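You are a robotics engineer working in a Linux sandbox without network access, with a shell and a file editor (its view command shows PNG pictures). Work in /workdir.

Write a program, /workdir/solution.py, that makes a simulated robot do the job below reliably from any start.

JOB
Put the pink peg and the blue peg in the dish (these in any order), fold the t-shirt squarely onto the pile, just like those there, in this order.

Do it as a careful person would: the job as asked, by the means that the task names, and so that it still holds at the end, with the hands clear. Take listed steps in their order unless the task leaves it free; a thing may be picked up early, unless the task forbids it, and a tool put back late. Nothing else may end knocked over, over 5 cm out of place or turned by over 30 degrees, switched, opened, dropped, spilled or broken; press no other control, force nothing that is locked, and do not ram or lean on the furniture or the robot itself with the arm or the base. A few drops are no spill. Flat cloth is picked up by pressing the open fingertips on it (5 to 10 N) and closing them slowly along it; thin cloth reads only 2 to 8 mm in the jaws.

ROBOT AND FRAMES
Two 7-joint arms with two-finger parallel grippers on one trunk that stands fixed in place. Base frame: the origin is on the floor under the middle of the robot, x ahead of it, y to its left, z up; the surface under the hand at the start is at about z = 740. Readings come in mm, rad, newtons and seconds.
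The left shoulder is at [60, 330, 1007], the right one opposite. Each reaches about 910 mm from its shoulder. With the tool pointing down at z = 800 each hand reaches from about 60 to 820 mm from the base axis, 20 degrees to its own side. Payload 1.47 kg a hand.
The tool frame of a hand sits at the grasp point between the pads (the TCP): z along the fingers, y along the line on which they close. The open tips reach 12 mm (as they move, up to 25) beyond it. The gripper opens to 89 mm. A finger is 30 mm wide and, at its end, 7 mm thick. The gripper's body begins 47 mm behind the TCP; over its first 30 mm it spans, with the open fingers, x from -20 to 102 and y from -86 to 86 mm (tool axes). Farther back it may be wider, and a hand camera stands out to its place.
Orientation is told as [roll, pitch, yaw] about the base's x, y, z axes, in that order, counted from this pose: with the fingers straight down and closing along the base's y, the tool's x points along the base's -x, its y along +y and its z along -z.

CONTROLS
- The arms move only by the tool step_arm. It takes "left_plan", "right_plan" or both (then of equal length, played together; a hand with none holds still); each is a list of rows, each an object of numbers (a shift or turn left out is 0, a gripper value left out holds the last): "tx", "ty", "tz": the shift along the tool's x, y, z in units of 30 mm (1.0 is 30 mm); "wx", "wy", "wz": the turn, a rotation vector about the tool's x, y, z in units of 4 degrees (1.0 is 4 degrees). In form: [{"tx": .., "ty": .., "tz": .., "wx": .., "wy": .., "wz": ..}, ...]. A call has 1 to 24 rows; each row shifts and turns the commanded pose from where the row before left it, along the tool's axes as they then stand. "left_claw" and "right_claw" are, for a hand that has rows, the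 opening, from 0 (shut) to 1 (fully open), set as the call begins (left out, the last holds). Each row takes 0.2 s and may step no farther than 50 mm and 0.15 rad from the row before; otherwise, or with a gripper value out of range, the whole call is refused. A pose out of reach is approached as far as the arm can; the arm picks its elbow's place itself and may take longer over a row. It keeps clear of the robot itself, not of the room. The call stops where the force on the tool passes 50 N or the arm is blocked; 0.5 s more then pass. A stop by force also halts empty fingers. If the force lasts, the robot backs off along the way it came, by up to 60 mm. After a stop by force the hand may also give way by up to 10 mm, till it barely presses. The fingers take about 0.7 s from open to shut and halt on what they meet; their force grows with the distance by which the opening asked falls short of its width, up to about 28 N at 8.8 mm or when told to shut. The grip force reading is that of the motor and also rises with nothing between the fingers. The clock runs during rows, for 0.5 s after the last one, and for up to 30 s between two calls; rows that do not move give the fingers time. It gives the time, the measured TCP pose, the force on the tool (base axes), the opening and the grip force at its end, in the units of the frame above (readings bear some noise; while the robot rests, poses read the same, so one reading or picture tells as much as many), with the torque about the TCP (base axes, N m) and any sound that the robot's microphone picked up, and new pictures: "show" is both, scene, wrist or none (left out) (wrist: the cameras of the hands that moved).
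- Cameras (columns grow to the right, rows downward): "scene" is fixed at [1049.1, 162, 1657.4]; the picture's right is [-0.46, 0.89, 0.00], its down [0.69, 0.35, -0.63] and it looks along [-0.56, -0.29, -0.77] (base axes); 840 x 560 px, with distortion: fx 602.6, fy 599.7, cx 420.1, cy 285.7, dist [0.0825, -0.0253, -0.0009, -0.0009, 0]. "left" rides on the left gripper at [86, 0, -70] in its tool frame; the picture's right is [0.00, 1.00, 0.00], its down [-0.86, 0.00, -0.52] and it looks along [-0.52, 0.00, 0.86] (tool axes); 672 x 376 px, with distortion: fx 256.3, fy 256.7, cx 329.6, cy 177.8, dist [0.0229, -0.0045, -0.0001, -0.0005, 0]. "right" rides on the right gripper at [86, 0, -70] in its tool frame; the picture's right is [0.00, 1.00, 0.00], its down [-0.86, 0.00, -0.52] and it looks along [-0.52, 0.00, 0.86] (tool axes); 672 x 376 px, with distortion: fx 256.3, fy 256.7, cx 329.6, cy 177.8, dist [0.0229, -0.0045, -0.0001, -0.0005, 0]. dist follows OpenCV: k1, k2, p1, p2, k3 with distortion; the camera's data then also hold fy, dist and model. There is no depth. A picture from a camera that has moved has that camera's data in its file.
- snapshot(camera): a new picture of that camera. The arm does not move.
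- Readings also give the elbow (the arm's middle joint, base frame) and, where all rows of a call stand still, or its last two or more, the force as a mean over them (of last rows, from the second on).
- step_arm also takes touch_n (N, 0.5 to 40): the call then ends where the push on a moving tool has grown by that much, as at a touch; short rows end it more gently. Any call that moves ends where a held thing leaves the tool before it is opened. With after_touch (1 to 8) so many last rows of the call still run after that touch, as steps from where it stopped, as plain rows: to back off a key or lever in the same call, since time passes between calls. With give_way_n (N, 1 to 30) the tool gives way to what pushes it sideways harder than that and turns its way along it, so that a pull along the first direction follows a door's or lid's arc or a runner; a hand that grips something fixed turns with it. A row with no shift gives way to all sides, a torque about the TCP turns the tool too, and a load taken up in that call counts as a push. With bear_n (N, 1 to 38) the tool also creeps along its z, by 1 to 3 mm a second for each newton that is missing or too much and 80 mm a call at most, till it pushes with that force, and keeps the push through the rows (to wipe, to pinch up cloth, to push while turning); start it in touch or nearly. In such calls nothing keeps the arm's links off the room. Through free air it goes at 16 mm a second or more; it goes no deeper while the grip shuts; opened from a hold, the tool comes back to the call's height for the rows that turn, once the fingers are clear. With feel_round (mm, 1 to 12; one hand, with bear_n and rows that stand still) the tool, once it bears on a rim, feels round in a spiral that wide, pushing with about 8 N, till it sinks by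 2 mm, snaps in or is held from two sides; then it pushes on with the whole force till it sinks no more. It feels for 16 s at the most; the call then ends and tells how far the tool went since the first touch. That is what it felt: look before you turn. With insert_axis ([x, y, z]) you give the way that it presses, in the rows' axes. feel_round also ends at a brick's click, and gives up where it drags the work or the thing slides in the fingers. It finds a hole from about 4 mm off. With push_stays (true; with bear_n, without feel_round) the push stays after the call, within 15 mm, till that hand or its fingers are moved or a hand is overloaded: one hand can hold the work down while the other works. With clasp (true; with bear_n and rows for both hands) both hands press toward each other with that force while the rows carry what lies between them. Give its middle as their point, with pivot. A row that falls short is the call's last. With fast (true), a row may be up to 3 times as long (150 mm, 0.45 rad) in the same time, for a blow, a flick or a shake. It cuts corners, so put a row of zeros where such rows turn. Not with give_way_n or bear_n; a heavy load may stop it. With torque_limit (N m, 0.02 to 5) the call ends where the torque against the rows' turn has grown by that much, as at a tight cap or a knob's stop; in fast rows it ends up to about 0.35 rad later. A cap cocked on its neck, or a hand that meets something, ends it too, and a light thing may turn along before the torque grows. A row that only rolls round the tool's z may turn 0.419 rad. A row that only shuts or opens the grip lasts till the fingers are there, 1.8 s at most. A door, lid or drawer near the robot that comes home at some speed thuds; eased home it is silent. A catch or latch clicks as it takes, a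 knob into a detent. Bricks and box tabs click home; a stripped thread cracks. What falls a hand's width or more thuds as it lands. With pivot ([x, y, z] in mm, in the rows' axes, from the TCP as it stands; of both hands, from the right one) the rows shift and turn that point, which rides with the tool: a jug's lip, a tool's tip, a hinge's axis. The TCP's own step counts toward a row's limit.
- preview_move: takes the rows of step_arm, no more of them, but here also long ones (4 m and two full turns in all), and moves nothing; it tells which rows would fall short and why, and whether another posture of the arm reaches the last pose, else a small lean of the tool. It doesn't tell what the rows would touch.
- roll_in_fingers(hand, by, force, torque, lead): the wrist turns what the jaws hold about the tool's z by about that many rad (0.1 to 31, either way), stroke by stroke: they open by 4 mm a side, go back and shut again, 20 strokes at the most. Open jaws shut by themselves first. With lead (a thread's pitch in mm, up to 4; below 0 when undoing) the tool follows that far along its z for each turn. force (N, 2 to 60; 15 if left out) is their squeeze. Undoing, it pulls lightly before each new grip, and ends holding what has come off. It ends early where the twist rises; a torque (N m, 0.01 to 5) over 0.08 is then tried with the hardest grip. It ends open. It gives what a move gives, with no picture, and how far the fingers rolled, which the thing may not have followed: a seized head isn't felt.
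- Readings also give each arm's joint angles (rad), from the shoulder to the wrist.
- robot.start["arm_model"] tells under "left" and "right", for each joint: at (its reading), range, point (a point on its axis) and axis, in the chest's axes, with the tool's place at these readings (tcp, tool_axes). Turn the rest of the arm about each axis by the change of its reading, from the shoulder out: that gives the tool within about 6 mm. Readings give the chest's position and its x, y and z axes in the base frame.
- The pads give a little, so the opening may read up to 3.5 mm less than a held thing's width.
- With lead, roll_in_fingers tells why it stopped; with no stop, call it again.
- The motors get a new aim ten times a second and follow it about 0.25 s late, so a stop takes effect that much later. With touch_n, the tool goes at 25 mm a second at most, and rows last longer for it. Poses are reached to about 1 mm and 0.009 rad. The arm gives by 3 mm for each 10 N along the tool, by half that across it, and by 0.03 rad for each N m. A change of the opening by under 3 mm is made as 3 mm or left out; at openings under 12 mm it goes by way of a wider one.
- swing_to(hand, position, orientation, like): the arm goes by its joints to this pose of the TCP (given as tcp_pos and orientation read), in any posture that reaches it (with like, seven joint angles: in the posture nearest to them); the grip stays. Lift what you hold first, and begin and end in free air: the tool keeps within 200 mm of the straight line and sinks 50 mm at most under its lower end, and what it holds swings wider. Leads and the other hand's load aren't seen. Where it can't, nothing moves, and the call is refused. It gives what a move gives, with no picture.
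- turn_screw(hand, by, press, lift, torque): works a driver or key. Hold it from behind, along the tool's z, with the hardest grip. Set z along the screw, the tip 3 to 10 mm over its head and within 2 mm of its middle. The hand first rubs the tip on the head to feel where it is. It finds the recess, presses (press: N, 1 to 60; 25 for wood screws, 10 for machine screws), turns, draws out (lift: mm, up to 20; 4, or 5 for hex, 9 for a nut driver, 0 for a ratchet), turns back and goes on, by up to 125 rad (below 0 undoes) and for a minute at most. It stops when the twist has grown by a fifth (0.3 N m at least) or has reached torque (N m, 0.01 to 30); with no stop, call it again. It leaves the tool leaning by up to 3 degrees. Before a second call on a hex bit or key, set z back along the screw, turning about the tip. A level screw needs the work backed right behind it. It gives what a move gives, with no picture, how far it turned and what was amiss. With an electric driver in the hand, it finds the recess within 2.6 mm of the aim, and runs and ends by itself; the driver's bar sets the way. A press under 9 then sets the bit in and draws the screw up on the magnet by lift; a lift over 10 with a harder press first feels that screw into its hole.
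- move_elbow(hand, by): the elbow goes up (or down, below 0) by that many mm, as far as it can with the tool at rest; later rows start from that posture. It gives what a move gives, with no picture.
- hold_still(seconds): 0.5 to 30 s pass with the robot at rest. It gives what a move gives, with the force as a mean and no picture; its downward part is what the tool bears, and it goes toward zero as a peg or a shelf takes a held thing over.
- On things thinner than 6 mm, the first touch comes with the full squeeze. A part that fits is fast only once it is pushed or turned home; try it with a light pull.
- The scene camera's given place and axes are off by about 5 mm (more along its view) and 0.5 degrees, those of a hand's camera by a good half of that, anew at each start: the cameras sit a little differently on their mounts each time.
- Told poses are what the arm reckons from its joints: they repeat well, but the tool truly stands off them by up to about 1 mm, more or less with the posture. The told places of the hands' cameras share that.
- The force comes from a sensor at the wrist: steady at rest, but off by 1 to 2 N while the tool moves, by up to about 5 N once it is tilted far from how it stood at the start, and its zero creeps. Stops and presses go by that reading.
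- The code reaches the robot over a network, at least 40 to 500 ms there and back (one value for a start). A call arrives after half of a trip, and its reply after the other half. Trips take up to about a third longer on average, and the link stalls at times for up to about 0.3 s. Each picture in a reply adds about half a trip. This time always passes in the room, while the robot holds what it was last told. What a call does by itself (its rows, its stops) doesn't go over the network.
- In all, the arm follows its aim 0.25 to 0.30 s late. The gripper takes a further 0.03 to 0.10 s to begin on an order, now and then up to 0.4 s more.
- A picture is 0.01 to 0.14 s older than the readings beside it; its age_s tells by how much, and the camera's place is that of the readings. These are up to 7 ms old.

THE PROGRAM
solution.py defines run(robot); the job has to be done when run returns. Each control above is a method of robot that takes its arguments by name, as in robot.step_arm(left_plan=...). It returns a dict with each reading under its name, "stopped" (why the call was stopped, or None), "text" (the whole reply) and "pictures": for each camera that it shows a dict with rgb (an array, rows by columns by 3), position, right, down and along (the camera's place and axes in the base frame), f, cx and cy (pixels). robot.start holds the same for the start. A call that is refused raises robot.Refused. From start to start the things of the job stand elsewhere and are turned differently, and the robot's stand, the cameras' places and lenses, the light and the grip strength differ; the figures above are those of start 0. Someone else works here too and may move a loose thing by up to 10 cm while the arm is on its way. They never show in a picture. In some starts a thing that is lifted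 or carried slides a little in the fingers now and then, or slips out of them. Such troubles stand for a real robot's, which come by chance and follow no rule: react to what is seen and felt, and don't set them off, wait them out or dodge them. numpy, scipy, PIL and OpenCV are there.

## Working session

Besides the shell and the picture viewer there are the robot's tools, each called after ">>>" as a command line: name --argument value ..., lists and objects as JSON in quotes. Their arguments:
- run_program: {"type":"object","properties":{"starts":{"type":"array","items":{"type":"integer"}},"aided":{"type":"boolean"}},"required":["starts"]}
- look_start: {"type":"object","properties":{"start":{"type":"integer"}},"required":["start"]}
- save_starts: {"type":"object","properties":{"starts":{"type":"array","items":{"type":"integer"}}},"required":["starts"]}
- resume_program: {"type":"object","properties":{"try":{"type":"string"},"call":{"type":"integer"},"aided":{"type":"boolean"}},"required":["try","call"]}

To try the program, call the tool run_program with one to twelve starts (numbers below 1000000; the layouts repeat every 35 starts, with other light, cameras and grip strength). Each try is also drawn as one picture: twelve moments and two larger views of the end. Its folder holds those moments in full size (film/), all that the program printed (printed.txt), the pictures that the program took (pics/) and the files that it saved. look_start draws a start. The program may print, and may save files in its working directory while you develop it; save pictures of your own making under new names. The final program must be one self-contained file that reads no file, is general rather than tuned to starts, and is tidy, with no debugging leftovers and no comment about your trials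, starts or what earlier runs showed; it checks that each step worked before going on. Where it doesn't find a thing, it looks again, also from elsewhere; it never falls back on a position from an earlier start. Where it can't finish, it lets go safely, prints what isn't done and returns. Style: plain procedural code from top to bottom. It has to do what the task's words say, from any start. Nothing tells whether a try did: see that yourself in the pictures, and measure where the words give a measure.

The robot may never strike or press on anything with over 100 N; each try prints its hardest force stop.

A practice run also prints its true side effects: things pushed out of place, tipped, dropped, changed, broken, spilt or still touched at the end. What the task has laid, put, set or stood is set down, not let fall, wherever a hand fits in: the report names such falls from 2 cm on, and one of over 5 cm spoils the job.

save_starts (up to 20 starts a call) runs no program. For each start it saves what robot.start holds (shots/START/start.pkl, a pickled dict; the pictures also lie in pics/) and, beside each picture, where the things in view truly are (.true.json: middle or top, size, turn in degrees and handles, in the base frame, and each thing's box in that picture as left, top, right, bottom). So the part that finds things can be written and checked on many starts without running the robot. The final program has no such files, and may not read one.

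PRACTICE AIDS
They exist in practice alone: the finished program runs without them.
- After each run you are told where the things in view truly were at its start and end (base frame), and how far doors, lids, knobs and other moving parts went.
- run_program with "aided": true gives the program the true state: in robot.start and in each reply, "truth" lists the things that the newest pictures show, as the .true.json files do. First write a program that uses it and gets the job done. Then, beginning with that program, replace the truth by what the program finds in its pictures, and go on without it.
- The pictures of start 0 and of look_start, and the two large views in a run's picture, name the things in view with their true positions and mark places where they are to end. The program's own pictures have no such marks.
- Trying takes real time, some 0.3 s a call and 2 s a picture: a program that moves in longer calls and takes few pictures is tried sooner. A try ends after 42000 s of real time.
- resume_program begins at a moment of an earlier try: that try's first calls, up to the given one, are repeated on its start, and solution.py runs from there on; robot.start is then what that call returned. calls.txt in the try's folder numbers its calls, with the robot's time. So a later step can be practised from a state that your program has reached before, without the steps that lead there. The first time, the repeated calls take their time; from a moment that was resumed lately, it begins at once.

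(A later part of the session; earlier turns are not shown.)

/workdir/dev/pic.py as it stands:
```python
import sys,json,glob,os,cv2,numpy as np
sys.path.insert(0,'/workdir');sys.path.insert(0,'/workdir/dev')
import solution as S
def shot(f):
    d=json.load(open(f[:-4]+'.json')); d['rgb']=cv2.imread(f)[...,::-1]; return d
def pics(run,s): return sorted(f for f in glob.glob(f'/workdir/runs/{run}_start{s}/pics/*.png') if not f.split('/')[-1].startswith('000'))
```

```bash
cd /workdir && sed -n 620,1113p solution.py
```

```text
    hull = cv2.convexHull(outline.astype(np.float32))[:, 0]
    gaps = np.linalg.norm(hull[:, None] - hull, axis=2)
    ends = hull[list(np.unravel_index(gaps.argmax(), gaps.shape))].astype(float)
    return ends[np.argsort(-ends @ unit(110))]


def corner_grip(hand, outline, corner, inset):
    """The place just inside a corner of the outline, and a heading as nearly along the corner as the arm allows."""
    near = outline[np.linalg.norm(outline - corner, axis=1) < 35]
    pointing = bearing(corner - near.mean(axis=0))
    xy = corner - inset * unit(pointing)
    arm = bearing(xy - SHOULDER[hand][:2])
    turn = wrap(pointing - arm - 40) + 40
    if reach_to(hand, xy) > 725 and abs(turn) < 90:
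        freedom = np.interp(reach_to(hand, xy), [725, 770], [60, 25])
        turn = np.clip(turn, -freedom, freedom)
    return xy, arm + turn


def see_shirt(shot, z=TABLE + 5):
    for patch in patches(shot, "red", z, 15000):
        if not patch["cut"]:
            return patch
    return None


def find_shirt(hint):
    """The shirt's outline, or None."""
    shirt = search(see_shirt, hint)
    return None if shirt is None else shirt["outline"]


def gap_to(box, points):
    """The distance of points from a box-shaped thing (below 0 inside it)."""
    beyond = np.abs(seen_from((box["middle"], box["axis"]), points)) - [box["long"] / 2, box["short"] / 2]
    return np.linalg.norm(np.maximum(beyond, 0), axis=-1) + np.minimum(beyond.max(axis=-1), 0)


def choose_frame(pile, dish, room, grips):
    """Where work has most room between the other things while both hands reach it.

    `room` lists points (along, across, clearance) and `grips` points (along, across, reach) of the left half.
    """
    room = np.array([(along, side * across, need) for side in (1, -1) for along, across, need in room])
    origins = np.array([(x, y) for x in range(400, 600, 10) for y in range(-400, 700, 10)], float)
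    beyond_pile = (origins[:, 1] - pile["middle"][1]) * (dish["middle"][1] - pile["middle"][1]) <= 0
    mat = np.mean(list(now["mat"].values()) or [dish["middle"]], axis=0)
    excess = lambda values: (np.maximum(values, 0) ** 2).sum(axis=1)
    choices = []
    for angle in range(-25, 26, 5):
        axes = np.array([unit(angle), unit(angle + 90)])
        spots = origins[:, None] + room[:, :2] @ axes
        cost = 1e7 * beyond_pile + 0.1 * angle ** 2 + 0.001 * origins[:, 1] ** 2 + 0.01 * (origins[:, 0] - 450) ** 2
        cost += excess(room[:, 2] + 15 - gap_to(pile, spots)) + excess(room[:, 2] - gap_to(dish, spots))
        cost += 0.02 * excess(80 - np.linalg.norm(spots - mat, axis=2)) + excess(NEAR_LIMIT - spots[..., 0])
        for hand, side in OUTWARD.items():
            spots = origins[:, None] + (np.array(grips)[:, :2] * [1, side]) @ axes
            reach = np.linalg.norm(spots - SHOULDER[hand][:2], axis=2)
            cost += 0.3 * (excess(reach - np.array(grips)[:, 2]) + excess(200 - reach))
        choices.append((cost.min(), origins[cost.argmin()], angle))
    return min(choices, key=lambda choice: choice[0])[1:]


def choose_frames(pile, dish):
    """The places for laying the shirt down by its sleeves and by its hem."""
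    body = [(along, across, 22) for along in range(-100, 151, 50) for across in (30, 95, 160)]
    hands = [(along, 240, 25) for along in (-135, -95, -55)] + [(150, 160, 45)]
    ends = [(-215, 60, 20), (-185, 150, 20), (-95, 235, 40), (-35, 195, 25),
            (225, 30, 22), (225, 95, 22), (215, 160, 50)]
    return (choose_frame(pile, dish, body + hands, [(150, 140, 725), (290, 230, 790), (-100, 230, 725)]),
            choose_frame(pile, dish, body + ends, [(205, 150, 735), (220, 60, 760), (-240, 140, 760)]))


# ---------------------------------------------------------------- spreading the shirt

def reach_to(hand, xy):
    return length(np.asarray(xy)[:2] - SHOULDER[hand][:2])


def draw_sleeve_over(outline, sleeve, dish):
    """Draws the left sleeve out of the heap, to where the left hand reaches it. Gives the shirt's new place."""
    hand = "left" if reach_to("left", sleeve) < 660 else "right"
    xy, pointing = corner_grip(hand, outline, sleeve, INSET)
    goal = np.array([570, min(max(-30, xy[1] + 230), dish["outline"][:, 1].min() - 110)])
    if pinch({hand: (xy, pointing)}, 36):
        carry({hand: [[*(xy + [0, 30]), TABLE + 100], [max(xy[0], 620), (xy[1] + goal[1]) / 2, TABLE + 110],
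                      [*(goal + [10, -60]), TABLE + 50], [*goal, TABLE + 8]]})
    let_go([hand], (0, 15), opening=40)
    return goal - [-40, 160]


def draw_taut(frame, half):
    """Moves the hands apart till the cloth pulls at them. Gives half their distance then."""
    across = np.append(unit(frame[1] + 90), 0)
    tension = lambda: (force_on("right") - force_on("left")) @ across / 2
    slack = tension()
    while holds_cloth(BOTH) and half < 270 and tension() < slack + 1.0:
        stride = 15 if tension() < slack + 0.35 and half < 210 else 7
        move({hand: pose_of(hand) + [*(side * stride * across), 0, 0, 0] for hand, side in OUTWARD.items()})
        half += stride
    return half - 6


def spread_by_sleeves(frame, outline):
    """Hangs the shirt from its sleeves and lays it down toward the robot, so that its hem lies open."""
    grips = {hand: corner_grip(hand, outline, sleeve, inset)
             for hand, sleeve, inset in zip(BOTH, far_corners(outline), (INSET, INSET + 4))}
    if pinch(grips, 36):
        frame = place_in(frame, 0, -10), frame[1]
        left, right = (tips_of(hand)[:2] for hand in BOTH)
        half, middle = min(length(left - right) / 2, 185), (left + right) / 2
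        legs = [side_routes((middle, bearing(left - right) - 90), [(0, half, TABLE + 170)]),
                side_routes(((middle + place_in(frame, 150, 0)) / 2, frame[1]), [(0, half, TABLE + 400)]),
                side_routes(frame, [(150, 185, TABLE + 410)])]
        carry({hand: [leg[hand][0] for leg in legs] for hand in BOTH}, side_headings(frame))
        half = draw_taut(frame, 185)
        laying = [(along, half, TABLE + height) for along, height in ((290, 370), (240, 290), (-25, 80), (-100, 12))]
        carry(side_routes(frame, laying), side_headings(frame))
    let_go(BOTH, opening=40)


def see_hem(frame, outline):
    """A frame at the middle of the hem if that lies open at the far end, else None."""
    for turn in (0, 25, -25):
        left, right = (outermost(outline, frame[1] + turn + 45 * side) for side in (1, -1))
        hem = (left + right) / 2, bearing(left - right) - 90
        points = seen_from(hem, outline)
        edge = spans(points, 0, np.linspace(-130, 130, 14))[:, 1]
        widths = np.ptp(spans(points, 1, [-30, -60, -90]), axis=1)
        if (270 < length(left - right) < 350 and np.ptp(edge) < 30 and (np.abs(widths - 315) < 40).all()
                and points[:, 0].min() < -245):
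            return hem
    return None


def spread_by_hem(frame, outline, hem):
    """Hangs the shirt from its hem and lays it down away from the robot."""
    half = np.ptp(spans(seen_from(hem, outline), 1, [-20])) / 2 - 20
    edges = spans(seen_from(hem, outline), 0, [half, -half])[:, 1]
    grips, headings = {}, side_headings(frame)
    for (hand, side), edge in zip(OUTWARD.items(), edges):
        nearest = place_in(frame, -240, side * half) - SHOULDER[hand][:2]
        if side * (headings[hand] - bearing(nearest)) > 175:
            headings[hand] -= 180 * side
        grips[hand] = place_in(hem, edge - 10, side * half), headings[hand] + hem[1] - frame[1]
    if pinch(grips, 40):
        body = -np.median(spans(seen_from(hem, outline), 0, np.linspace(-70, 70, 9))[:, 0])
        legs = lambda frame, stations: side_routes(frame, [(along, half + 2, TABLE + up) for along, up in stations])
        if body > 340:
            carry(legs(hem, [(-110, 150), (-300, 360), (-380, 450)]))
        else:
            carry(legs(hem, [(-110, 150), (40 - body, body - 35), (10 - body, body), (30 - body, 450)]))
        carry(legs(frame, [(-240, 450), (-228, 405), (140, 45), (200, 10)]), headings)
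    let_go(BOTH, 20 * unit(frame[1]))


def flat_frame(frame, outline):
    """The shirt's own frame if it lies spread out, its origin midway between collar and hem; else None."""
    frame = see_hem(frame, outline)
    if frame is None:
        return None
    frame = centred(frame, outline, -220, -25)
    collar, hem = ends_of(frame, outline)
    widths = np.ptp(spans(seen_from(frame, outline), 1, np.linspace(hem - 220, hem - 25, 8)), axis=1)
    if hem - collar < 395 or np.abs(widths - 320).max() > 25:
        return None
    return place_in(frame, (collar + hem) / 2, 0), frame[1]


def collar_frame(frame, outline):
    """The frame turned onto the collar's middle, or None unless both tips of the collar stand out from the outline."""
    points = seen_from(frame, outline)
    halves = [points[np.abs(points[:, 1] - 50 * side) < 35] for side in (1, -1)]
    tips = np.array([half[half[:, 0] < half[:, 0].min() + 2].mean(axis=0) for half in halves])
    middle = tips.mean(axis=0)
    if not 70 < np.ptp(tips[:, 1]) < 120 or spans(points, 0, middle[1:])[0, 0] < tips[:, 0].max() + 3:
        return None
    return shifted(frame, [middle[0], -middle[0]], [0.7 * middle[1], 0])


def spread_shirt(pile, dish):
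    """Gives the frame and the outline of the shirt once it lies flat, or None."""
    by_sleeves, by_hem = choose_frames(pile, dish)
    frame, hint = by_hem, (700, pile["middle"][1] - 80)
    for attempt in range(7):
        outline = find_shirt(hint)
        if outline is None:
            return None
        flat, hem = flat_frame(frame, outline), see_hem(frame, outline)
        if flat is not None and (collar_frame(flat, outline) or attempt >= 4):
            return collar_frame(flat, outline) or flat, outline
        if hem is not None:
            frame, hint = by_hem, by_hem[0]
            spread_by_hem(frame, outline, hem)
        elif reach_to("left", far_corners(outline)[0]) > 720 or length(np.subtract(*far_corners(outline))) < 290:
            hint = draw_sleeve_over(outline, far_corners(outline)[0], dish)
        else:
            frame, hint = by_sleeves, by_sleeves[0]
            spread_by_sleeves(frame, outline)
    return None


# ---------------------------------------------------------------- folding

def crease_seen(hand, frame, side):
    """How far out the hand's camera sees the crease beside the chest, or None."""
    cloth = patches(picture(hand), "red", TABLE + 8, 5000)
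    if not cloth:
        return None
    edge = side_edge(frame, np.vstack([part["outline"] for part in cloth]), side, np.arange(-160, -30, 10))
    edge = edge[(edge > 65) & (edge < 135)]
    return np.median(edge) if len(edge) > 4 else None


def fold_in(frame, side, grip, goal, opening, rest, crease=None):
    """Pinches the shirt's side at `grip` (along, across) and turns it over onto `goal`.

    With `crease`, the hand looks just before it lands and draws on till the crease lies that far out.
    """
    grip, goal = (place_in(frame, along, side * across) for along, across in (grip, goal))
    inward = -side * unit(frame[1] + 90)
    hand = min(BOTH, key=lambda hand: max(reach_to(hand, grip), reach_to(hand, goal) - 70, 690) - side * OUTWARD[hand])
    done = pinch({hand: (grip, frame[1])}, opening, thick=25)
    if done:
        route = gable(hand, goal, rest)
        if crease:
            carry({hand: route[:-1]}, step=35)
            route, seen = route[-1:], crease_seen(hand, frame, side)
            if seen is not None:
                route[0, :2] += np.clip(2 * (seen - 5 - crease), -10, 45) * inward
        carry({hand: route}, step=35)
        done = holds_cloth([hand])
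    let_go([hand], 8 * inward, 30)
    return done


def side_grip(frame, outline, side, alongs, inset, things):
    """The outermost place (along, across) inside that side's edge where the fingers are clear of the things."""
    edge = np.convolve(side_edge(frame, outline, side, alongs), np.ones(5) / 5, "valid")
    places = [(along, out - inset - extra) for along, out in zip(alongs[2:], edge) for extra in range(0, 60, 4)]
    room = lambda place: min(gap_to(thing, place_in(frame, place[0], side * place[1])) for thing in things)
    return np.array(max(places, key=lambda place: place[1] + 3 * min(0, room(place) - 45)))


def fold_side(frame, outline, side, things):
    """Folds a side onto the back, the sleeve and then the hem's corner. Gives the new frame and outline, or None."""
    collar, hem = ends_of(frame, outline)
    by_sleeve, by_hem = np.arange(collar + 80, collar + 165, 4), np.arange(hem - 90, hem - 8, 4)
    stations, misses = np.linspace(-30, 180, 15), 0
    for _ in range(5):
        inset, opening = (8, 24) if misses == 0 else (12, 34)
        if side_edge(frame, outline, side, by_sleeve).max() > 125:
            grip = side_grip(frame, outline, side, by_sleeve, inset, things)
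            goal = grip[0], 2 * (CREASE + 5 - 3 * side) - grip[1] + opening / 2
            done = fold_in(frame, side, grip, goal, opening, 20, CREASE)
        elif side_edge(frame, outline, side, by_hem).max() > 112:
            grip = side_grip(frame, outline, side, by_hem, inset - 3, things)
            at_corner = grip[0] < hem - 30 or grip[1] > 122
            goal = hem - 18, 2 * HEM_CREASE - (BODY_HALF - 25 if at_corner else grip[1]) + opening / 2
            done = fold_in(frame, side, grip, goal, opening, 11)
        else:
            return frame, outline
        misses = 0 if done else misses + 1
        before, outline = outline, find_shirt(frame[0])
        if outline is None:
            break
        moved = side_edge(frame, outline, -side, stations) - side_edge(frame, before, -side, stations)
        frame = shifted(frame, stations, -side * moved)
    return None


def turn_hem_over(frame, outline, inset):
    """Turns the hem's half of the strip over toward the collar, its middle onto the chest's middle line."""
    collar, hem = ends_of(frame, outline)
    right, left = np.median(spans(seen_from(frame, outline), 1, [hem - 15, hem - 25, hem - 35]), axis=0)
    half = np.clip((left - right) / 2 - 20, 58, 70)
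    places = [(left + right) / 2 + side * half for side in (1, -1)]
    edges = spans(seen_from(frame, outline), 0, places)[:, 1] - inset
    if pinch({hand: (place_in(frame, edge, across), frame[1] + 90 * OUTWARD[hand])
              for hand, edge, across in zip(BOTH, edges, places)}, thick=25):
        carry({hand: gable(hand, place_in(frame, 2 * (collar + FOLD_AT) - edge, OUTWARD[hand] * half), 15)
               for hand, edge in zip(BOTH, edges)}, step=35)
    let_go(BOTH, -20 * unit(frame[1]), rise=30)


def fold_in_half(frame, outline):
    """Folds the strip into a packet. Gives its frame and outline, or None."""
    for inset in (10, 18, 26):
        collar = ends_of(frame, outline)[0]
        frame = centred(frame, outline, collar + 50, collar + FOLD_AT)
        turn_hem_over(frame, outline, inset)
        outline = find_shirt(place_in(frame, -80, 0))
        if outline is None:
            return None
        if np.ptp(ends_of(frame, outline)) < 270:
            return frame, outline
    return None


# ---------------------------------------------------------------- onto the pile

def find_pile(hint):
    pile = search(see_pile, hint)
    return pile and (see_pile(look(pile["middle"], 400)) or pile)


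def pile_frame(hint):
    """The pile's frame, or None; `along` runs away from the robot, toward the collars."""
    pile = find_pile(hint)
    return pile and (pile["middle"], wrap(2 * pile["axis"]) / 2)


def laying_routes(frame, size, half=GRIP_HALF):
    """Routes that lower a hanging packet onto the frame's far end and lay it down toward the robot."""
    return side_routes(frame, [(along - size / 2, half, PILE_TOP + height) for along, height in
                               ((size + 25, 245), (size + 25, 200), (size - 29, 165), (74, 50), (24, 20))])


def left_laying_poses(frame):
    """The left hand's poses along its laying route."""
    return [tips_at("left", point[:2], point[2], frame[1] + 90) for point in laying_routes(frame, 216)["left"]]


def shortfall(frame):
    """How far to the left of the frame the packet would have to lie for the left hand to lay it there."""
    for aside in range(0, 200, 5):
        if all(overreach("left", pose) <= 0 for pose in left_laying_poses((place_in(frame, 0, aside), frame[1]))):
            break
    return aside


def push(hand, route, heading, slant, opening):
    """Comes down at the route's first point and pushes the fingertips along it, slanted that way."""
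    way = unit(bearing(np.subtract(route[-1], route[0])))
    fingers = tool_axes(heading, slant * way)[:, 2] * tip_reach(opening)
    poses = [make_pose(hand, point - fingers, heading, slant * way) for point in route]
    park(OTHER[hand])
    if approach(hand, poses[0]) and move({hand: raised(poses[0], 35)}, opening=opening):
        move({hand: poses}, step=8, touch_n=15)
        move({hand: [pose_of(hand) + [*(-back * way), up, 0, 0, 0] for back, up in ((30, 4), (45, 130))]}, step=30)


def slide_pile(frame, by):
    """Slides the pile that far to the left along the table, with both fingertips against its lowest shirt."""
    side = -np.sign(by)
    touch = side * (PILE_WIDTH / 2 + 10)
    route = [[*place_in(frame, 0, across), TABLE + 10] for across in (touch + 35 * side, touch + by)]
    push("right", route, frame[1] + 90 * side, 20, FULL_OPENING)


def lay_on_pile(frame, outline, goal, opening, least):
    """Lifts the packet by its fold and lays it at the goal toward the robot, its collar up.

    False, with the packet left on the table, unless both jaws hold at least `least` mm of it.
    The more the left hand has to lean to reach the goal, the farther out and the more slanted it grips.
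    """
    near, far = ends_of(frame, outline)
    frame = centred(frame, outline, near + 45, far - 35)
    slant = max(length(pose[4:]) for pose in left_laying_poses(goal))
    aside, toe = np.interp(slant, [35, 65], [0, 6]), np.interp(slant, [30, 50], [TOE, 20])
    frame, goal = ((place_in(each, 0, aside), each[1]) for each in (frame, goal))
    half, points = GRIP_HALF + aside, seen_from(frame, outline)
    edges = spans(points, 0, [half, -half])[:, 1]
    size = edges.mean() - points[:, 0].min()
    grips = {hand: (place_in(frame, edge + 10 - opening / 2, side * half), frame[1] + 90 * side)
             for (hand, side), edge in zip(OUTWARD.items(), edges)}
    held = pinch(grips, opening, thick=45, toes={"left": toe, "right": TOE}) and holds_cloth(BOTH, least)
    toes = {"left": toe + TOE_IN, "right": TOE + TOE_IN}
    lifting = [(edges.mean() - back, half, TABLE + up) for back, up in ((12, 15), (30, 70), (60, 160), (100, 302))]
    if held:
        carry(side_routes(frame, lifting[1:2]), toes=toes, step=35)
        held = holds_cloth(BOTH)
        carry(side_routes(frame, lifting[2:] if held else lifting[:1]), toes=toes, step=35)
    if held:
        laying = laying_routes(goal, size, half)
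        carry({hand: route[:1] for hand, route in laying.items()}, side_headings(goal), toes, step=30)
        carry({hand: route[1:] for hand, route in laying.items()}, side_headings(goal), toes, step=30)
    let_go(BOTH, -20 * unit(goal[1]) * held, 44)
    return held


def see_packet(frame):
    """The shirt as it lies on the pile, or None."""
    return see_shirt(look(frame[0], 400), PILE_TOP + 10)


def worst_bulge(frame, outline):
    """What stands out most from the lines between fold and shoulders: how far, and where (along, across) on them."""
    points, bulges = seen_from(frame, outline), []
    for side in (1, -1):
        alongs = points[side * points[:, 1] > 30, 0]
        stations = np.linspace(alongs.min() + 15, alongs.max() - 26, 40)
        edge = side_edge(frame, outline, side, stations)
        line = np.linspace(np.median(edge[:5]), edge[-1], len(edge))
        peak = stations[edge - line > (edge - line).max() - 4]
        along = max(peak.mean(), peak.max() - 8)
        bulges.append(((edge - line).max(), np.array([along, side * np.interp(along, stations, line)])))
    return max(bulges, key=lambda bulge: bulge[0])


def tuck_in(frame, place, bulge):
    """Scoops up what hangs over the pile's rim beside that place and pushes it in under the chest."""
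    side, line, rim = np.sign(place[1]), abs(place[1]), max(PILE_WIDTH / 2, abs(place[1]))
    route = [[*place_in(frame, place[0], side * across), PILE_TOP + up]
             for across, up in ((max(line + bulge, rim) + 35, -12), (rim + 8, -12), (rim + 2, 6), (line - 12, 6))]
    push(nearer_hand(place_in(frame, place[0], side * (line + 130))), route, frame[1], 25, 0)


def tidy_packet(frame):
    """Tucks in what sticks out at the packet's sides, each place once. True if it then lies squarely on the pile."""
    tucked = []
    while True:
        packet = see_packet(frame)
        if packet is None:
            return False
        points = seen_from(frame, packet["outline"])
        misfit = np.abs(np.array([-points.min(axis=0), points.max(axis=0)]) - [PILE_LENGTH / 2, PILE_WIDTH / 2]).max()
        if misfit > 45:
            return False
        bulge, place = worst_bulge(frame, packet["outline"])
        if bulge < 13 or len(tucked) == 4 or any(length(place - earlier) < 20 for earlier in tucked):
            return bulge < 15 and misfit < 25
        tucked.append(place)
        tuck_in(frame, place, bulge)


def slide_back(frame, home):
    """True once the pile, with the packet on it, stands at `home` again."""
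    for slides_left in (3, 2, 1, 0):
        astray = seen_from(frame, home[0])[1]
        if astray > -20 or not slides_left:
            return astray > -40
        slide_pile(frame, astray)
        packet = see_packet((place_in(frame, 0, astray), frame[1]))
        if packet is None:
            return False
        frame = packet["middle"], frame[1]


def put_on_pile(frame, outline, hint):
    """Gives None when done, else the step that failed. A pile out of the left hand's reach is slid nearer and back."""
    home = goal = pile_frame(hint)
    for _ in range(2):
        if goal and shortfall(goal) > 15:
            room = seen_from(goal, outline)[:, 1].min() - PILE_WIDTH / 2 - 30
            by = np.clip(room, shortfall(goal) + 10, shortfall(goal) + 60)
            slide_pile(goal, by)
            goal = pile_frame(place_in(goal, 0, by))
    if goal is None:
        return "finding the pile"
    for opening, least in PACKET_GRIPS:
        if outline is None or lay_on_pile(frame, outline, goal, opening, least):
            break
        outline = find_shirt(place_in(frame, -80, 0))
    neat, back = tidy_packet(goal), slide_back(goal, home)
    if not neat:
        return "laying it squarely on the pile"
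    return None if back else "sliding the pile back to its place"


def fold_shirt_onto_pile():
    """Gives None when done, else the step that failed."""
    dish, pile = search(see_dish, now["dish"]), find_pile((480, -400))
    if pile is None or dish is None:
        return "finding the pile and the dish"
    shirt = spread_shirt(pile, dish)
    if shirt is None:
        return "spreading it"
    for side in (-1, 1):
        shirt = fold_side(*shirt, side, (pile, dish))
        if shirt is None:
            return "folding its sides in"
    shirt = fold_in_half(*shirt)
    if shirt is None:
        return "folding it in half"
    return put_on_pile(*shirt, pile["middle"])


def put_pegs_in_dish():
    """Gives the colours of the pegs that are not in the dish. The first is checked again once the second is in."""
    asides = {"pink": 13.5, "blue": -13.5}
    done = {colour: put_peg_in_dish(colour, asides[colour]) for colour in ("pink", "blue", "pink")}
    return [colour for colour in done if not done[colour]]


def run(robot):
    now.update(robot=robot, reading=robot.start, dish=np.array([480.0, 400.0]), mat={})
    for colour in put_pegs_in_dish():
        print(f"Not done: the {colour} peg is not in the dish.")
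    failed = fold_shirt_onto_pile()
    if failed:
        print(f"Not done with the t-shirt: {failed} failed.")
    for hand in BOTH:
        park(hand)
```

View /workdir/viz/a.jpg

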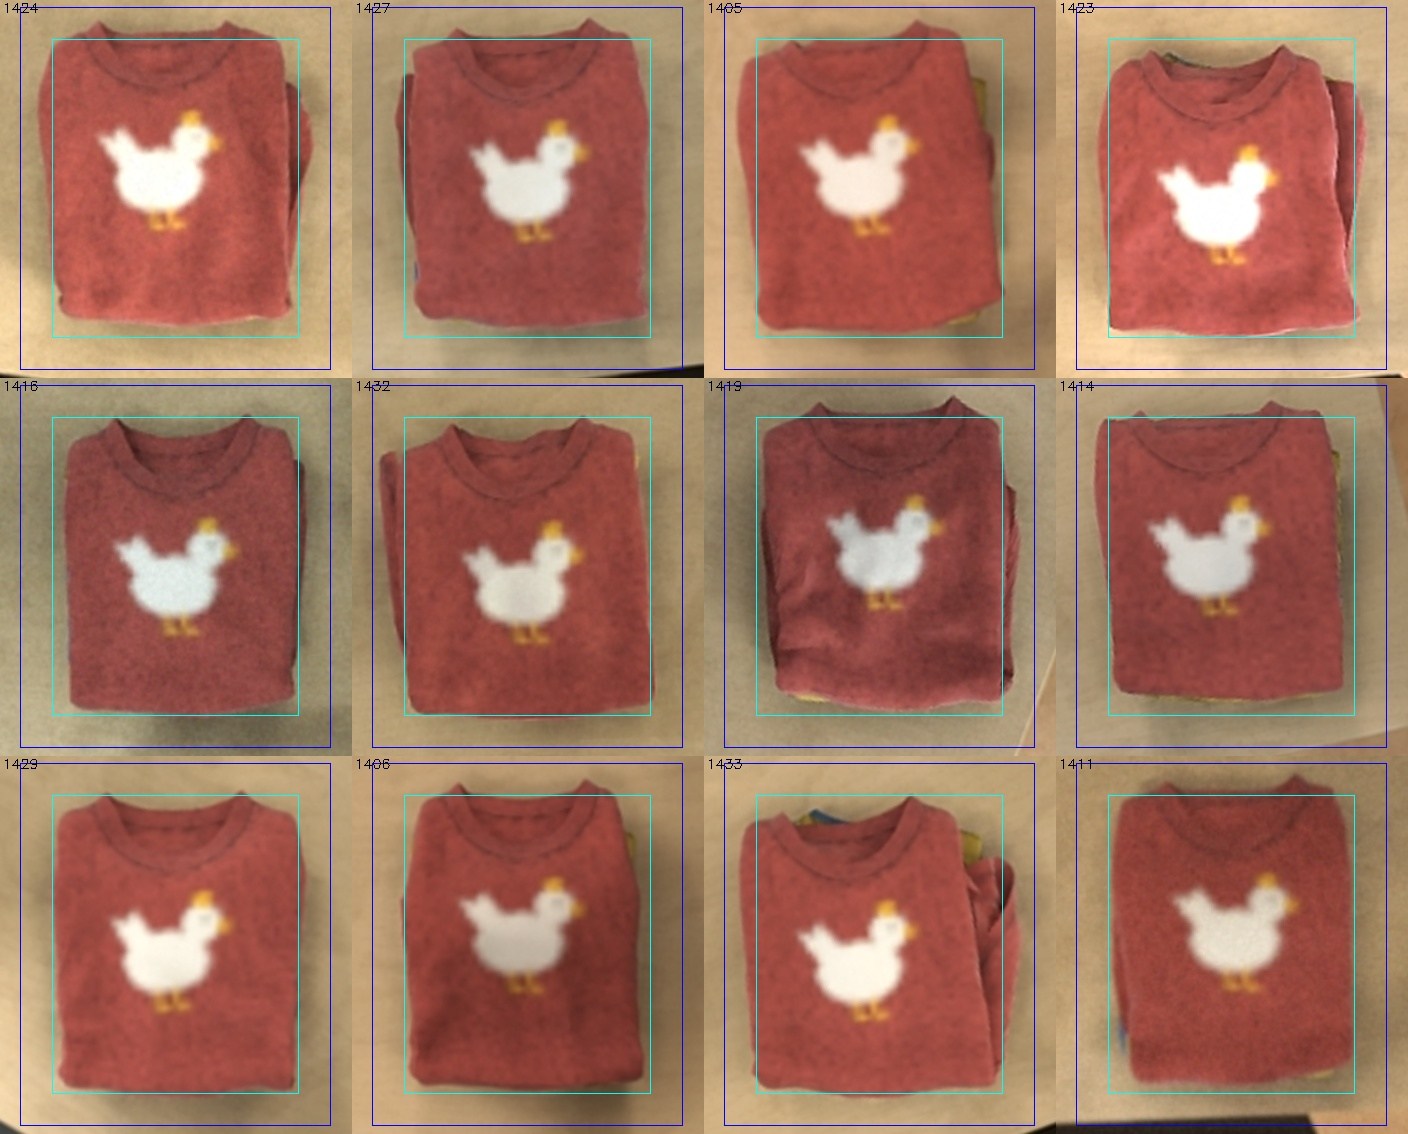

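```bash
cd /workdir && cat dev/stages.py; rm -f viz/a.jpg; python dev/stages.py 061 8 1424 1433 1423 1432; ls dev
```

```text
# stages.py run n starts : the last n hand pictures that show the whole shirt, as top views
import sys;sys.path.insert(0,'/workdir/dev')
from pic import *
def tints(sh):
    S.call=lambda *a,**k:{"pictures":{"c":sh}}
    return S.picture("c")
run,n=sys.argv[1],int(sys.argv[2]); rows=[]
for s in sys.argv[3:]:
    tiles=[]; P=pics(run,s)
    for f in P[::-1]:
        c=tints(shot(f)); p=S.see_shirt(c,755)
        if p is None or c['position'][2]<1100: continue
        if np.hypot(*(p['middle']-np.array(c['position'][:2])))>220: continue
        m=p['middle']; k=.66
        al,ac=np.meshgrid(np.arange(240,-240,-1/k),np.arange(150,-150,-1/k),indexing='ij')
        Pp=np.dstack([m[0]+al,m[1]+ac,al*0+755])-c['position']
        u,v,dd=(Pp@np.array(c[x]) for x in ('right','down','along')); u/=dd; v/=dd; r2=u*u+v*v; k1,k2=c['dist'][:2]; rad=1+r2*(k1+r2*k2)
        im=cv2.remap(np.ascontiguousarray(c['rgb']),(c['cx']+c['f']*u*rad).astype('f4'),(c['cy']+c['fy']*v*rad).astype('f4'),cv2.INTER_CUBIC)
        cv2.putText(im,f"{s} {f.split('/')[-1][:3]}",(2,12),0,0.45,(0,0,0),1); tiles.append(im[...,::-1])
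        if len(tiles)==n: break
    rows.append(np.hstack(tiles[::-1]))
cv2.imwrite('/workdir/viz/a.jpg',np.vstack(rows))
__pycache__
bulge2.py
cmp.py
col.py
collar.py
corner.py
cornerv.py
crop.py
ed.py
endset.py
endv.py
fake.py
flapv.py
flare.py
flatstat.py
forces.py
frames.py
geo.py
half.py
halfstat.py
hang.py
hangv.py
heapv.py
hemstat.py
landstat.py
lay.py
lib0.py
lib1.py
meas.py
mont.py
pic.py
pk.py
rep2.py
replay.py
sheet.py
sidev.py
stages.py
state.py
state_1244.pkl
state_1254.pkl
state_1300.pkl
state_1303.pkl
state_1309.pkl
state_1376.pkl
stick.py
t1.py
tk.sh
tm.py
tuckseq.py
widen.py
```

View /workdir/viz/a.jpg

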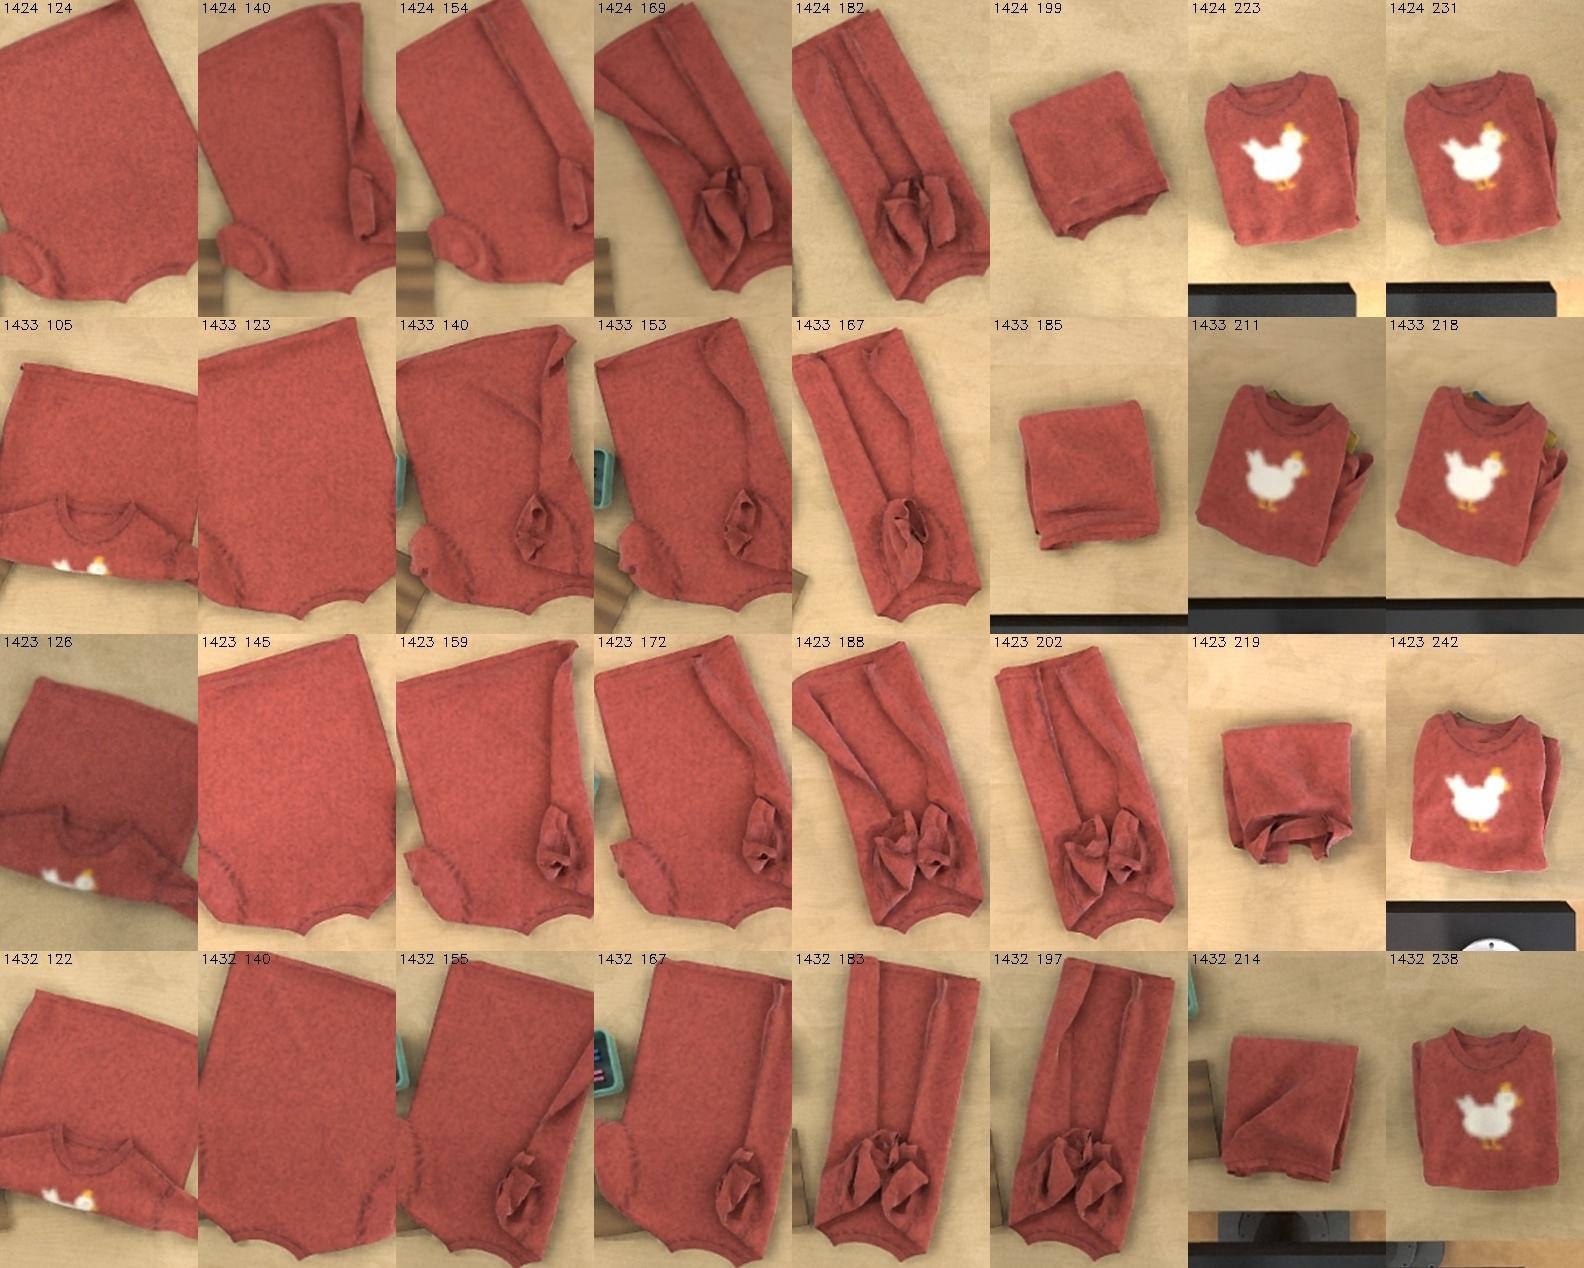

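```bash
cd /workdir && cat dev/rep2.py; cat dev/halfstat.py; cat dev/landstat.py; cat mk.sh; cat src/z_lay.py; ls runs | tail -45 | tr '\n' ' '
```

```text
# rep2.py run starts : replays the shirt part of a stripped try on its own pictures, kinematically, with the dev build's log
import sys,inspect;sys.path.insert(0,'/workdir/dev')
from pic import *
import fake
def replay(run,s):
    P=pics(run,s); os.makedirs(f'/tmp/fake_start{s}',exist_ok=True);os.chdir(f'/tmp/fake_start{s}');open('log.txt','w')
    # first picture of the shirt part: the last one taken from 480 before the first one that shows the pile from 400
    sh=[shot(f) for f in P]
    k=next(i for i,c in enumerate(sh) if abs(c['position'][2]-1220-103)<200 and S.see_pile(S.with_tints(dict(c))) is not None and i>3 and abs(c['position'][1]-S.see_pile(S.with_tints(dict(c)))['middle'][1])<250)
    for back in (1,2,3):
        if S.see_dish(S.with_tints(dict(sh[k-back]))) is not None: break
    seq=sh[k-back:]; names=P[k-back:]
    class Fk(fake.Fake):
        def snapshot(s_,camera):
            if camera=='scene' and 'lay_on_pile' in [x.function for x in inspect.stack()]: return {'pictures':{camera:s_.start['pictures']['scene']}}
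            if not seq: raise StopIteration
            c=seq.pop(0); n=names.pop(0).split('/')[-1]
            if camera not in n: S.note('MISMATCH',camera,n)
            return {'pictures':{camera:c}}
    S.put_peg_in_dish=lambda *a:True
    S.now.clear()
    try: S.run(Fk(s%35))
    except StopIteration: S.note('OUT OF PICTURES')
    return open('log.txt').read().split('\n')
if __name__=='__main__':
    for s in sys.argv[2:]:
        L=replay(sys.argv[1],int(s)); print('==',s)
        for l in L:
            if l.split(' ')[0] in os.environ.get('T','STRIP PACKET END MISMATCH OUT FRAME').split(): print(l[:230])
# halfstat.py runs : strip and packet pictures of each try, in the strip's frame
import sys;sys.path.insert(0,'/workdir/dev')
from pic import *
def rect(c,frame,z=755,k=1.0,a=(60,-270),w=135):
    al,ac=np.meshgrid(np.arange(a[0],a[1],-1/k),np.arange(w,-w,-1/k),indexing='ij')
    xy=frame[0]+al[...,None]*S.unit(frame[1])+ac[...,None]*S.unit(frame[1]+90)
    Pp=np.dstack([xy,al*0+z])-c['position']
    u,v,dd=(Pp@np.array(c[x]) for x in ('right','down','along')); u/=dd; v/=dd; r2=u*u+v*v; k1,k2=c['dist'][:2]; rad=1+r2*(k1+r2*k2)
    return cv2.remap(np.ascontiguousarray(c['rgb']),(c['cx']+c['f']*u*rad).astype('f4'),(c['cy']+c['fy']*v*rad).astype('f4'),cv2.INTER_CUBIC)[...,::-1].copy()
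def pair(run,s):
    P=pics(run,s); last=None
    for f in P[15:]:
        c=S.with_tints(shot(f))
        if c['position'][2]<1200 or 'scene' in f: continue
        p=S.see_shirt(c)
        if p is None or np.hypot(*(p['middle']-np.array(c['position'][:2])))>260: continue
        if p['long']>400 and p['short']<235: last=c,p
        elif last and p['long']<300: return last,(c,p)
if __name__=='__main__':
  tiles=[]
  for run in sys.argv[1:]:
    for d in sorted(glob.glob(f'/workdir/runs/{run}_start*')):
        s=d.split('start')[-1]; r=pair(run,s)
        if not r: continue
        (c0,p0),(c1,p1)=r
        fr=S.centred((p0['middle'],S.wrap(2*p0['axis'])/2),p0['outline'],-170,20); collar,hem=S.ends_of(fr,p0['outline'])
        fr=S.place_in(fr,collar+220,0),fr[1]; hem-=collar+220
        a=S.seen_from(fr,p0['outline']); b=S.seen_from(fr,p1['outline'])
        hr,hl=np.median(S.spans(a,1,[hem-15,hem-25,hem-35]),axis=0)
        half=np.clip((hl-hr)/2-22,58,65)
        lean=[]
        for h,sd in S.OUTWARD.items():
            q=S.pinch_pose(h,S.place_in(fr,hem-10,(hl+hr)/2+sd*half),fr[1]+90*sd,44,0,True); lean+=[round(S.wrap(q[3]-fr[1]-90*sd)),round(S.length(q[4:]))]
        e0=S.spans(a,1,[-160]); e1=S.spans(b,1,[-160]); n=b[b[:,0]<-150]
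        print(run,s,'ang %3.0f hem %4.0f %4.0f'%(fr[1],hl,hr),'turn/lean',lean,'| near %4.0f far %3.0f'%(b[:,0].min()+220,b[:,0].max()),'left %3.0f right %3.0f'%(n[:,1].max()-e0[0,1],-(n[:,1].min()-e0[0,0])))
        im=rect(c1,fr,k=.6); cv2.putText(im,s,(2,12),0,.45,(0,0,0),1); tiles.append(im)
  while len(tiles)%12: tiles.append(tiles[0]*0)
  cv2.imwrite('/workdir/viz/a.jpg',np.vstack([np.hstack(tiles[i:i+12]) for i in range(0,len(tiles),12)]))
# landstat.py runs : first view of the packet on the pile against the pile as last seen
import sys;sys.path.insert(0,'/workdir/dev')
from halfstat import *
os.chdir('/tmp'); tiles=[]; rows=[]
for run in sys.argv[1:]:
    for d in sorted(glob.glob(f'/workdir/runs/{run}_start*')):
        s=d.split('start')[-1]; pile=None; got=None
        for f in pics(run,s)[15:]:
            c=S.with_tints(shot(f))
            if c['position'][2]<1100 or 'scene' in f: continue
            q=S.see_pile(c)
            if q is not None and np.hypot(*(q['middle']-np.array(c['position'][:2])))<150 and c['position'][2]<1270: pile=q['middle'],S.wrap(2*q['axis'])/2
            p=S.see_shirt(c,S.PILE_TOP+10)
            if pile and p and S.length(p['middle']-pile[0])<60: got=c,p; break
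        if not got: print(s,'none'); continue
        pts=S.seen_from(pile,p['outline']); lo,hi=pts.min(0),pts.max(0)
        ne=S.spans(pts,0,[60,0,-60])[:,0]; mid=S.spans(pts,1,[-80,0,60]).mean(1); b=S.worst_bulge(pile,p['outline'])
        rows.append([lo[0],hi[0],lo[1],hi[1],*ne,*mid,b[0]])
        print(run,s,'pile',pile[0].astype(int),'%3.0f'%pile[1],'near %4.0f far %4.0f R %4.0f L %4.0f'%(lo[0],hi[0],lo[1],hi[1]),'fold',ne.astype(int),'mid',mid.astype(int),'bulge %.0f %d'%(b[0],np.sign(b[1][1])))
        im=rect(c,pile,z=792,k=.62,a=(140,-150),w=130); cv2.putText(im,s,(2,12),0,.45,(0,0,0),1); tiles.append(im)
print(np.mean(rows,0).round(1),np.std(rows,0).round(1))
while len(tiles)%12: tiles.append(tiles[0]*0)
cv2.imwrite('/workdir/viz/a.jpg',np.vstack([np.hstack(tiles[i:i+12]) for i in range(0,len(tiles),12)]))
#!/bin/bash
cd /workdir; ./build.sh src/a_motion.py src/b_see.py src/c_pegs.py src/d_cloth.py src/e_shirt.py ${1:-src/y_hook.py}
def shots(tag, cams=("left", "right", "scene")):
    for c in cams:
        cv2.imwrite(f"y_{tag}_{c}.png", call("snapshot", camera=c)["pictures"][c]["rgb"][..., ::-1])

def variant():
    lines = open("/workdir/queue.txt").read().strip().split("\n")
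    open("/workdir/queue.txt", "w").write("\n".join(lines[1:]))
    note("VARIANT", lines[0])
    return eval("dict(%s)" % lines[0])

def dev_hook(robot):
    v = variant()
    frame, outline, goal = pickle.load(open("/workdir/dev/state_%d.pkl" % start_no(), "rb"))[:3]
    opening = v.get("open", 44)
    near, far = ends_of(frame, outline)
    frame = centred(frame, outline, near + 45, far - 35)
    slant = max(length(pose[4:]) for pose in left_laying_poses(goal))
    T = v.get("toe", TOE)
    aside, toe = np.interp(slant, [35, 65], [0, 6]), np.interp(slant, [30, 50], [T, max(T, 20)])
    goal0 = goal
    frame, goal = ((place_in(each, 0, aside), each[1]) for each in (frame, goal))
    half, points = v.get("half", GRIP_HALF) + aside, seen_from(frame, outline)
    edges = spans(points, 0, [half, -half])[:, 1]
    size = edges.mean() - points[:, 0].min()
    grips = {hand: (place_in(frame, edge + v.get("beyond", 10) - opening / 2, side * half), frame[1] + (90 + v.get("yaw0", 0)) * side)
             for (hand, side), edge in zip(OUTWARD.items(), edges)}
    held = pinch(grips, opening, thick=45, toes={"left": toe, "right": T})
    note("HELDW", opening_of("left"), opening_of("right"))
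    toes = {"left": toe + v.get("tin", TOE_IN), "right": T + v.get("tin", TOE_IN)}
    heads = lambda f: {hand: f[1] + (90 + v.get("yaw", 0)) * side for hand, side in OUTWARD.items()}
    half += v.get("apart", 0)
    lifting = [(edges.mean() - back, half, TABLE + up) for back, up in v.get("lift", ((12, 15), (30, 70), (60, 160), (100, 302)))]
    carry(side_routes(frame, lifting[1:2]), heads(frame), toes=toes, step=35)
    carry(side_routes(frame, lifting[2:]), heads(frame), toes=toes, step=35)
    laying = side_routes(goal, [(along - size / 2, half, PILE_TOP + height) for along, height in
                                eval(v.get("route", "((size + 25, 245), (size + 25, 200), (size - 29, 165), (74, 50), (24, 20))"))])
    carry({hand: route[:1] for hand, route in laying.items()}, heads(goal), toes, step=30)
    if v.get("wait"): call("hold_still", seconds=v["wait"])
    if v.get("see"):
        shots("a")
        carry({hand: route[1:3] for hand, route in laying.items()}, heads(goal), toes, step=30)
        shots("b")
        laying = {hand: route[2:] for hand, route in laying.items()}
    carry({hand: route[1:] for hand, route in laying.items()}, heads(goal), toes, step=v.get("step", 30))
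    if v.get("see"): shots("c")
    let_go(BOTH, -20 * unit(goal[1]), 44)
    views = []
    def view():
        shot = look(goal[0], 400)
        o = see_shirt(shot, PILE_TOP + 10)["outline"]; pts = seen_from(goal0, o); st = np.arange(-95, 86, 20)
        note("RESULT", pts.min(0).astype(int), pts.max(0).astype(int), "bulge", *worst_bulge(goal0, o)[:2], "L", side_edge(goal0, o, 1, st).astype(int), "R", side_edge(goal0, o, -1, st).astype(int))
        al, ac = np.meshgrid(np.arange(150, -150, -1.), np.arange(150, -150, -1.), indexing="ij")
        xy = goal0[0] + al[..., None] * unit(goal0[1]) + ac[..., None] * unit(goal0[1] + 90)
        cells = ((xy - CORNER) / CELL).astype("f4")
        im = cv2.remap(np.nan_to_num(flatten(shot, shot["rgb"].astype("f4"), 792)), cells[..., 0], cells[..., 1], cv2.INTER_CUBIC)
        cv2.imwrite("z%d.png" % len(views), np.clip(im, 0, 255).astype("u1")[..., ::-1]); views.append(o)
        return o
    o = view()
    for k in range(v.get("tucks", 0)):
        bulge, side, place = worst_bulge(goal0, o)
        if bulge < 13: break
        out = side * unit(goal0[1] + 90)
        hand = nearer_hand(place + 130 * out)
        along, line = seen_from(goal0, place) * [1, side]
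        rim = PILE_WIDTH / 2; along += v.get("ahead", 0)
        slant = v.get("slant", 30)
        fingers = tool_axes(goal0[1], -slant * out)[:, 2] * tip_reach(0)
        poses = [make_pose(hand, [*place_in(goal0, along, side * across), PILE_TOP + up] - fingers, goal0[1], -slant * out)
                 for across, up in eval(v.get("tuck", "((line + bulge + 35, 6), (line - 10, 6))"), dict(line=line, bulge=bulge, rim=rim))]
        park(OTHER[hand])
        if approach(hand, poses[0]) and move({hand: raised(poses[0], 45)}, opening=0):
            move({hand: poses}, step=8, touch_n=15)
            shots("t%d" % k, [hand])
            move({hand: [pose_of(hand) + [*(back * out), up, 0, 0, 0] for back, up in v.get("back", ((30, 4), (45, 130)))]}, step=30)
        o = view()
    return True
032_start1389 032_start1392 032_start1393 032_start1395 032_start1397 033_start1392 034_start1389 035_start1392 036_start1392 037_start1392 038_start1392 039_start1392 040_start1392 041_start1389 042_start1389 043_start1376 044_start1376 045_start1376 046_start1376 047_start1376 048_start1376 049_start1376 050_start1244 051_start1244 052_start1244 053_start1376 054_start1376 055_start1376 056_start1300 057_start1300 058_start1300 059_start1300 060_start1244 061_start1405 061_start1406 061_start1411 061_start1414 061_start1416 061_start1419 061_start1423 061_start1424 061_start1427 061_start1429 061_start1432 061_start1433 
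```

```bash
cd /workdir && tail -45 runs/061_start1433/calls.txt | cut -c1-260; ls runs/061_start1433; ls runs/061_start1433/pics | tail -12
```

```text
140 222.6 s swing_to
141 224.2 s step_arm
142 226.1 s step_arm
143 228.0 s step_arm
144 228.8 s step_arm
145 230.6 s step_arm
146 235.6 s step_arm
147 237.5 s step_arm
148 238.5 s step_arm
149 240.1 s step_arm
150 244.2 s swing_to
151 246.9 s swing_to
152 248.1 s step_arm
153 248.1 s snapshot
154 251.3 s swing_to
155 253.5 s swing_to
156 254.7 s step_arm
157 254.8 s snapshot
158 256.2 s swing_to
159 256.2 s snapshot
160 259.0 s swing_to
161 262.8 s swing_to
162 264.2 s step_arm
163 266.8 s step_arm
164 269.4 s step_arm
165 270.2 s step_arm
166 271.4 s step_arm
167 272.6 s step_arm
168 274.8 s step_arm
169 278.8 s step_arm
170 282.8 s step_arm
171 284.0 s step_arm
172 286.5 s step_arm
173 290.7 s swing_to
174 293.2 s swing_to
175 294.4 s step_arm
176 294.4 s snapshot
177 296.5 s swing_to
178 297.4 s step_arm
179 303.5 s step_arm
180 305.4 s step_arm
181 307.1 s swing_to
182 308.5 s step_arm
183 308.6 s snapshot
184 311.6 s swing_to
calls.txt
film
film.png
pics
printed.txt
solution.py
167_left.json
167_left.png
185_left.json
185_left.png
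189_right.json
189_right.png
191_right.json
191_right.png
211_right.json
211_right.png
218_right.json
218_right.png
```

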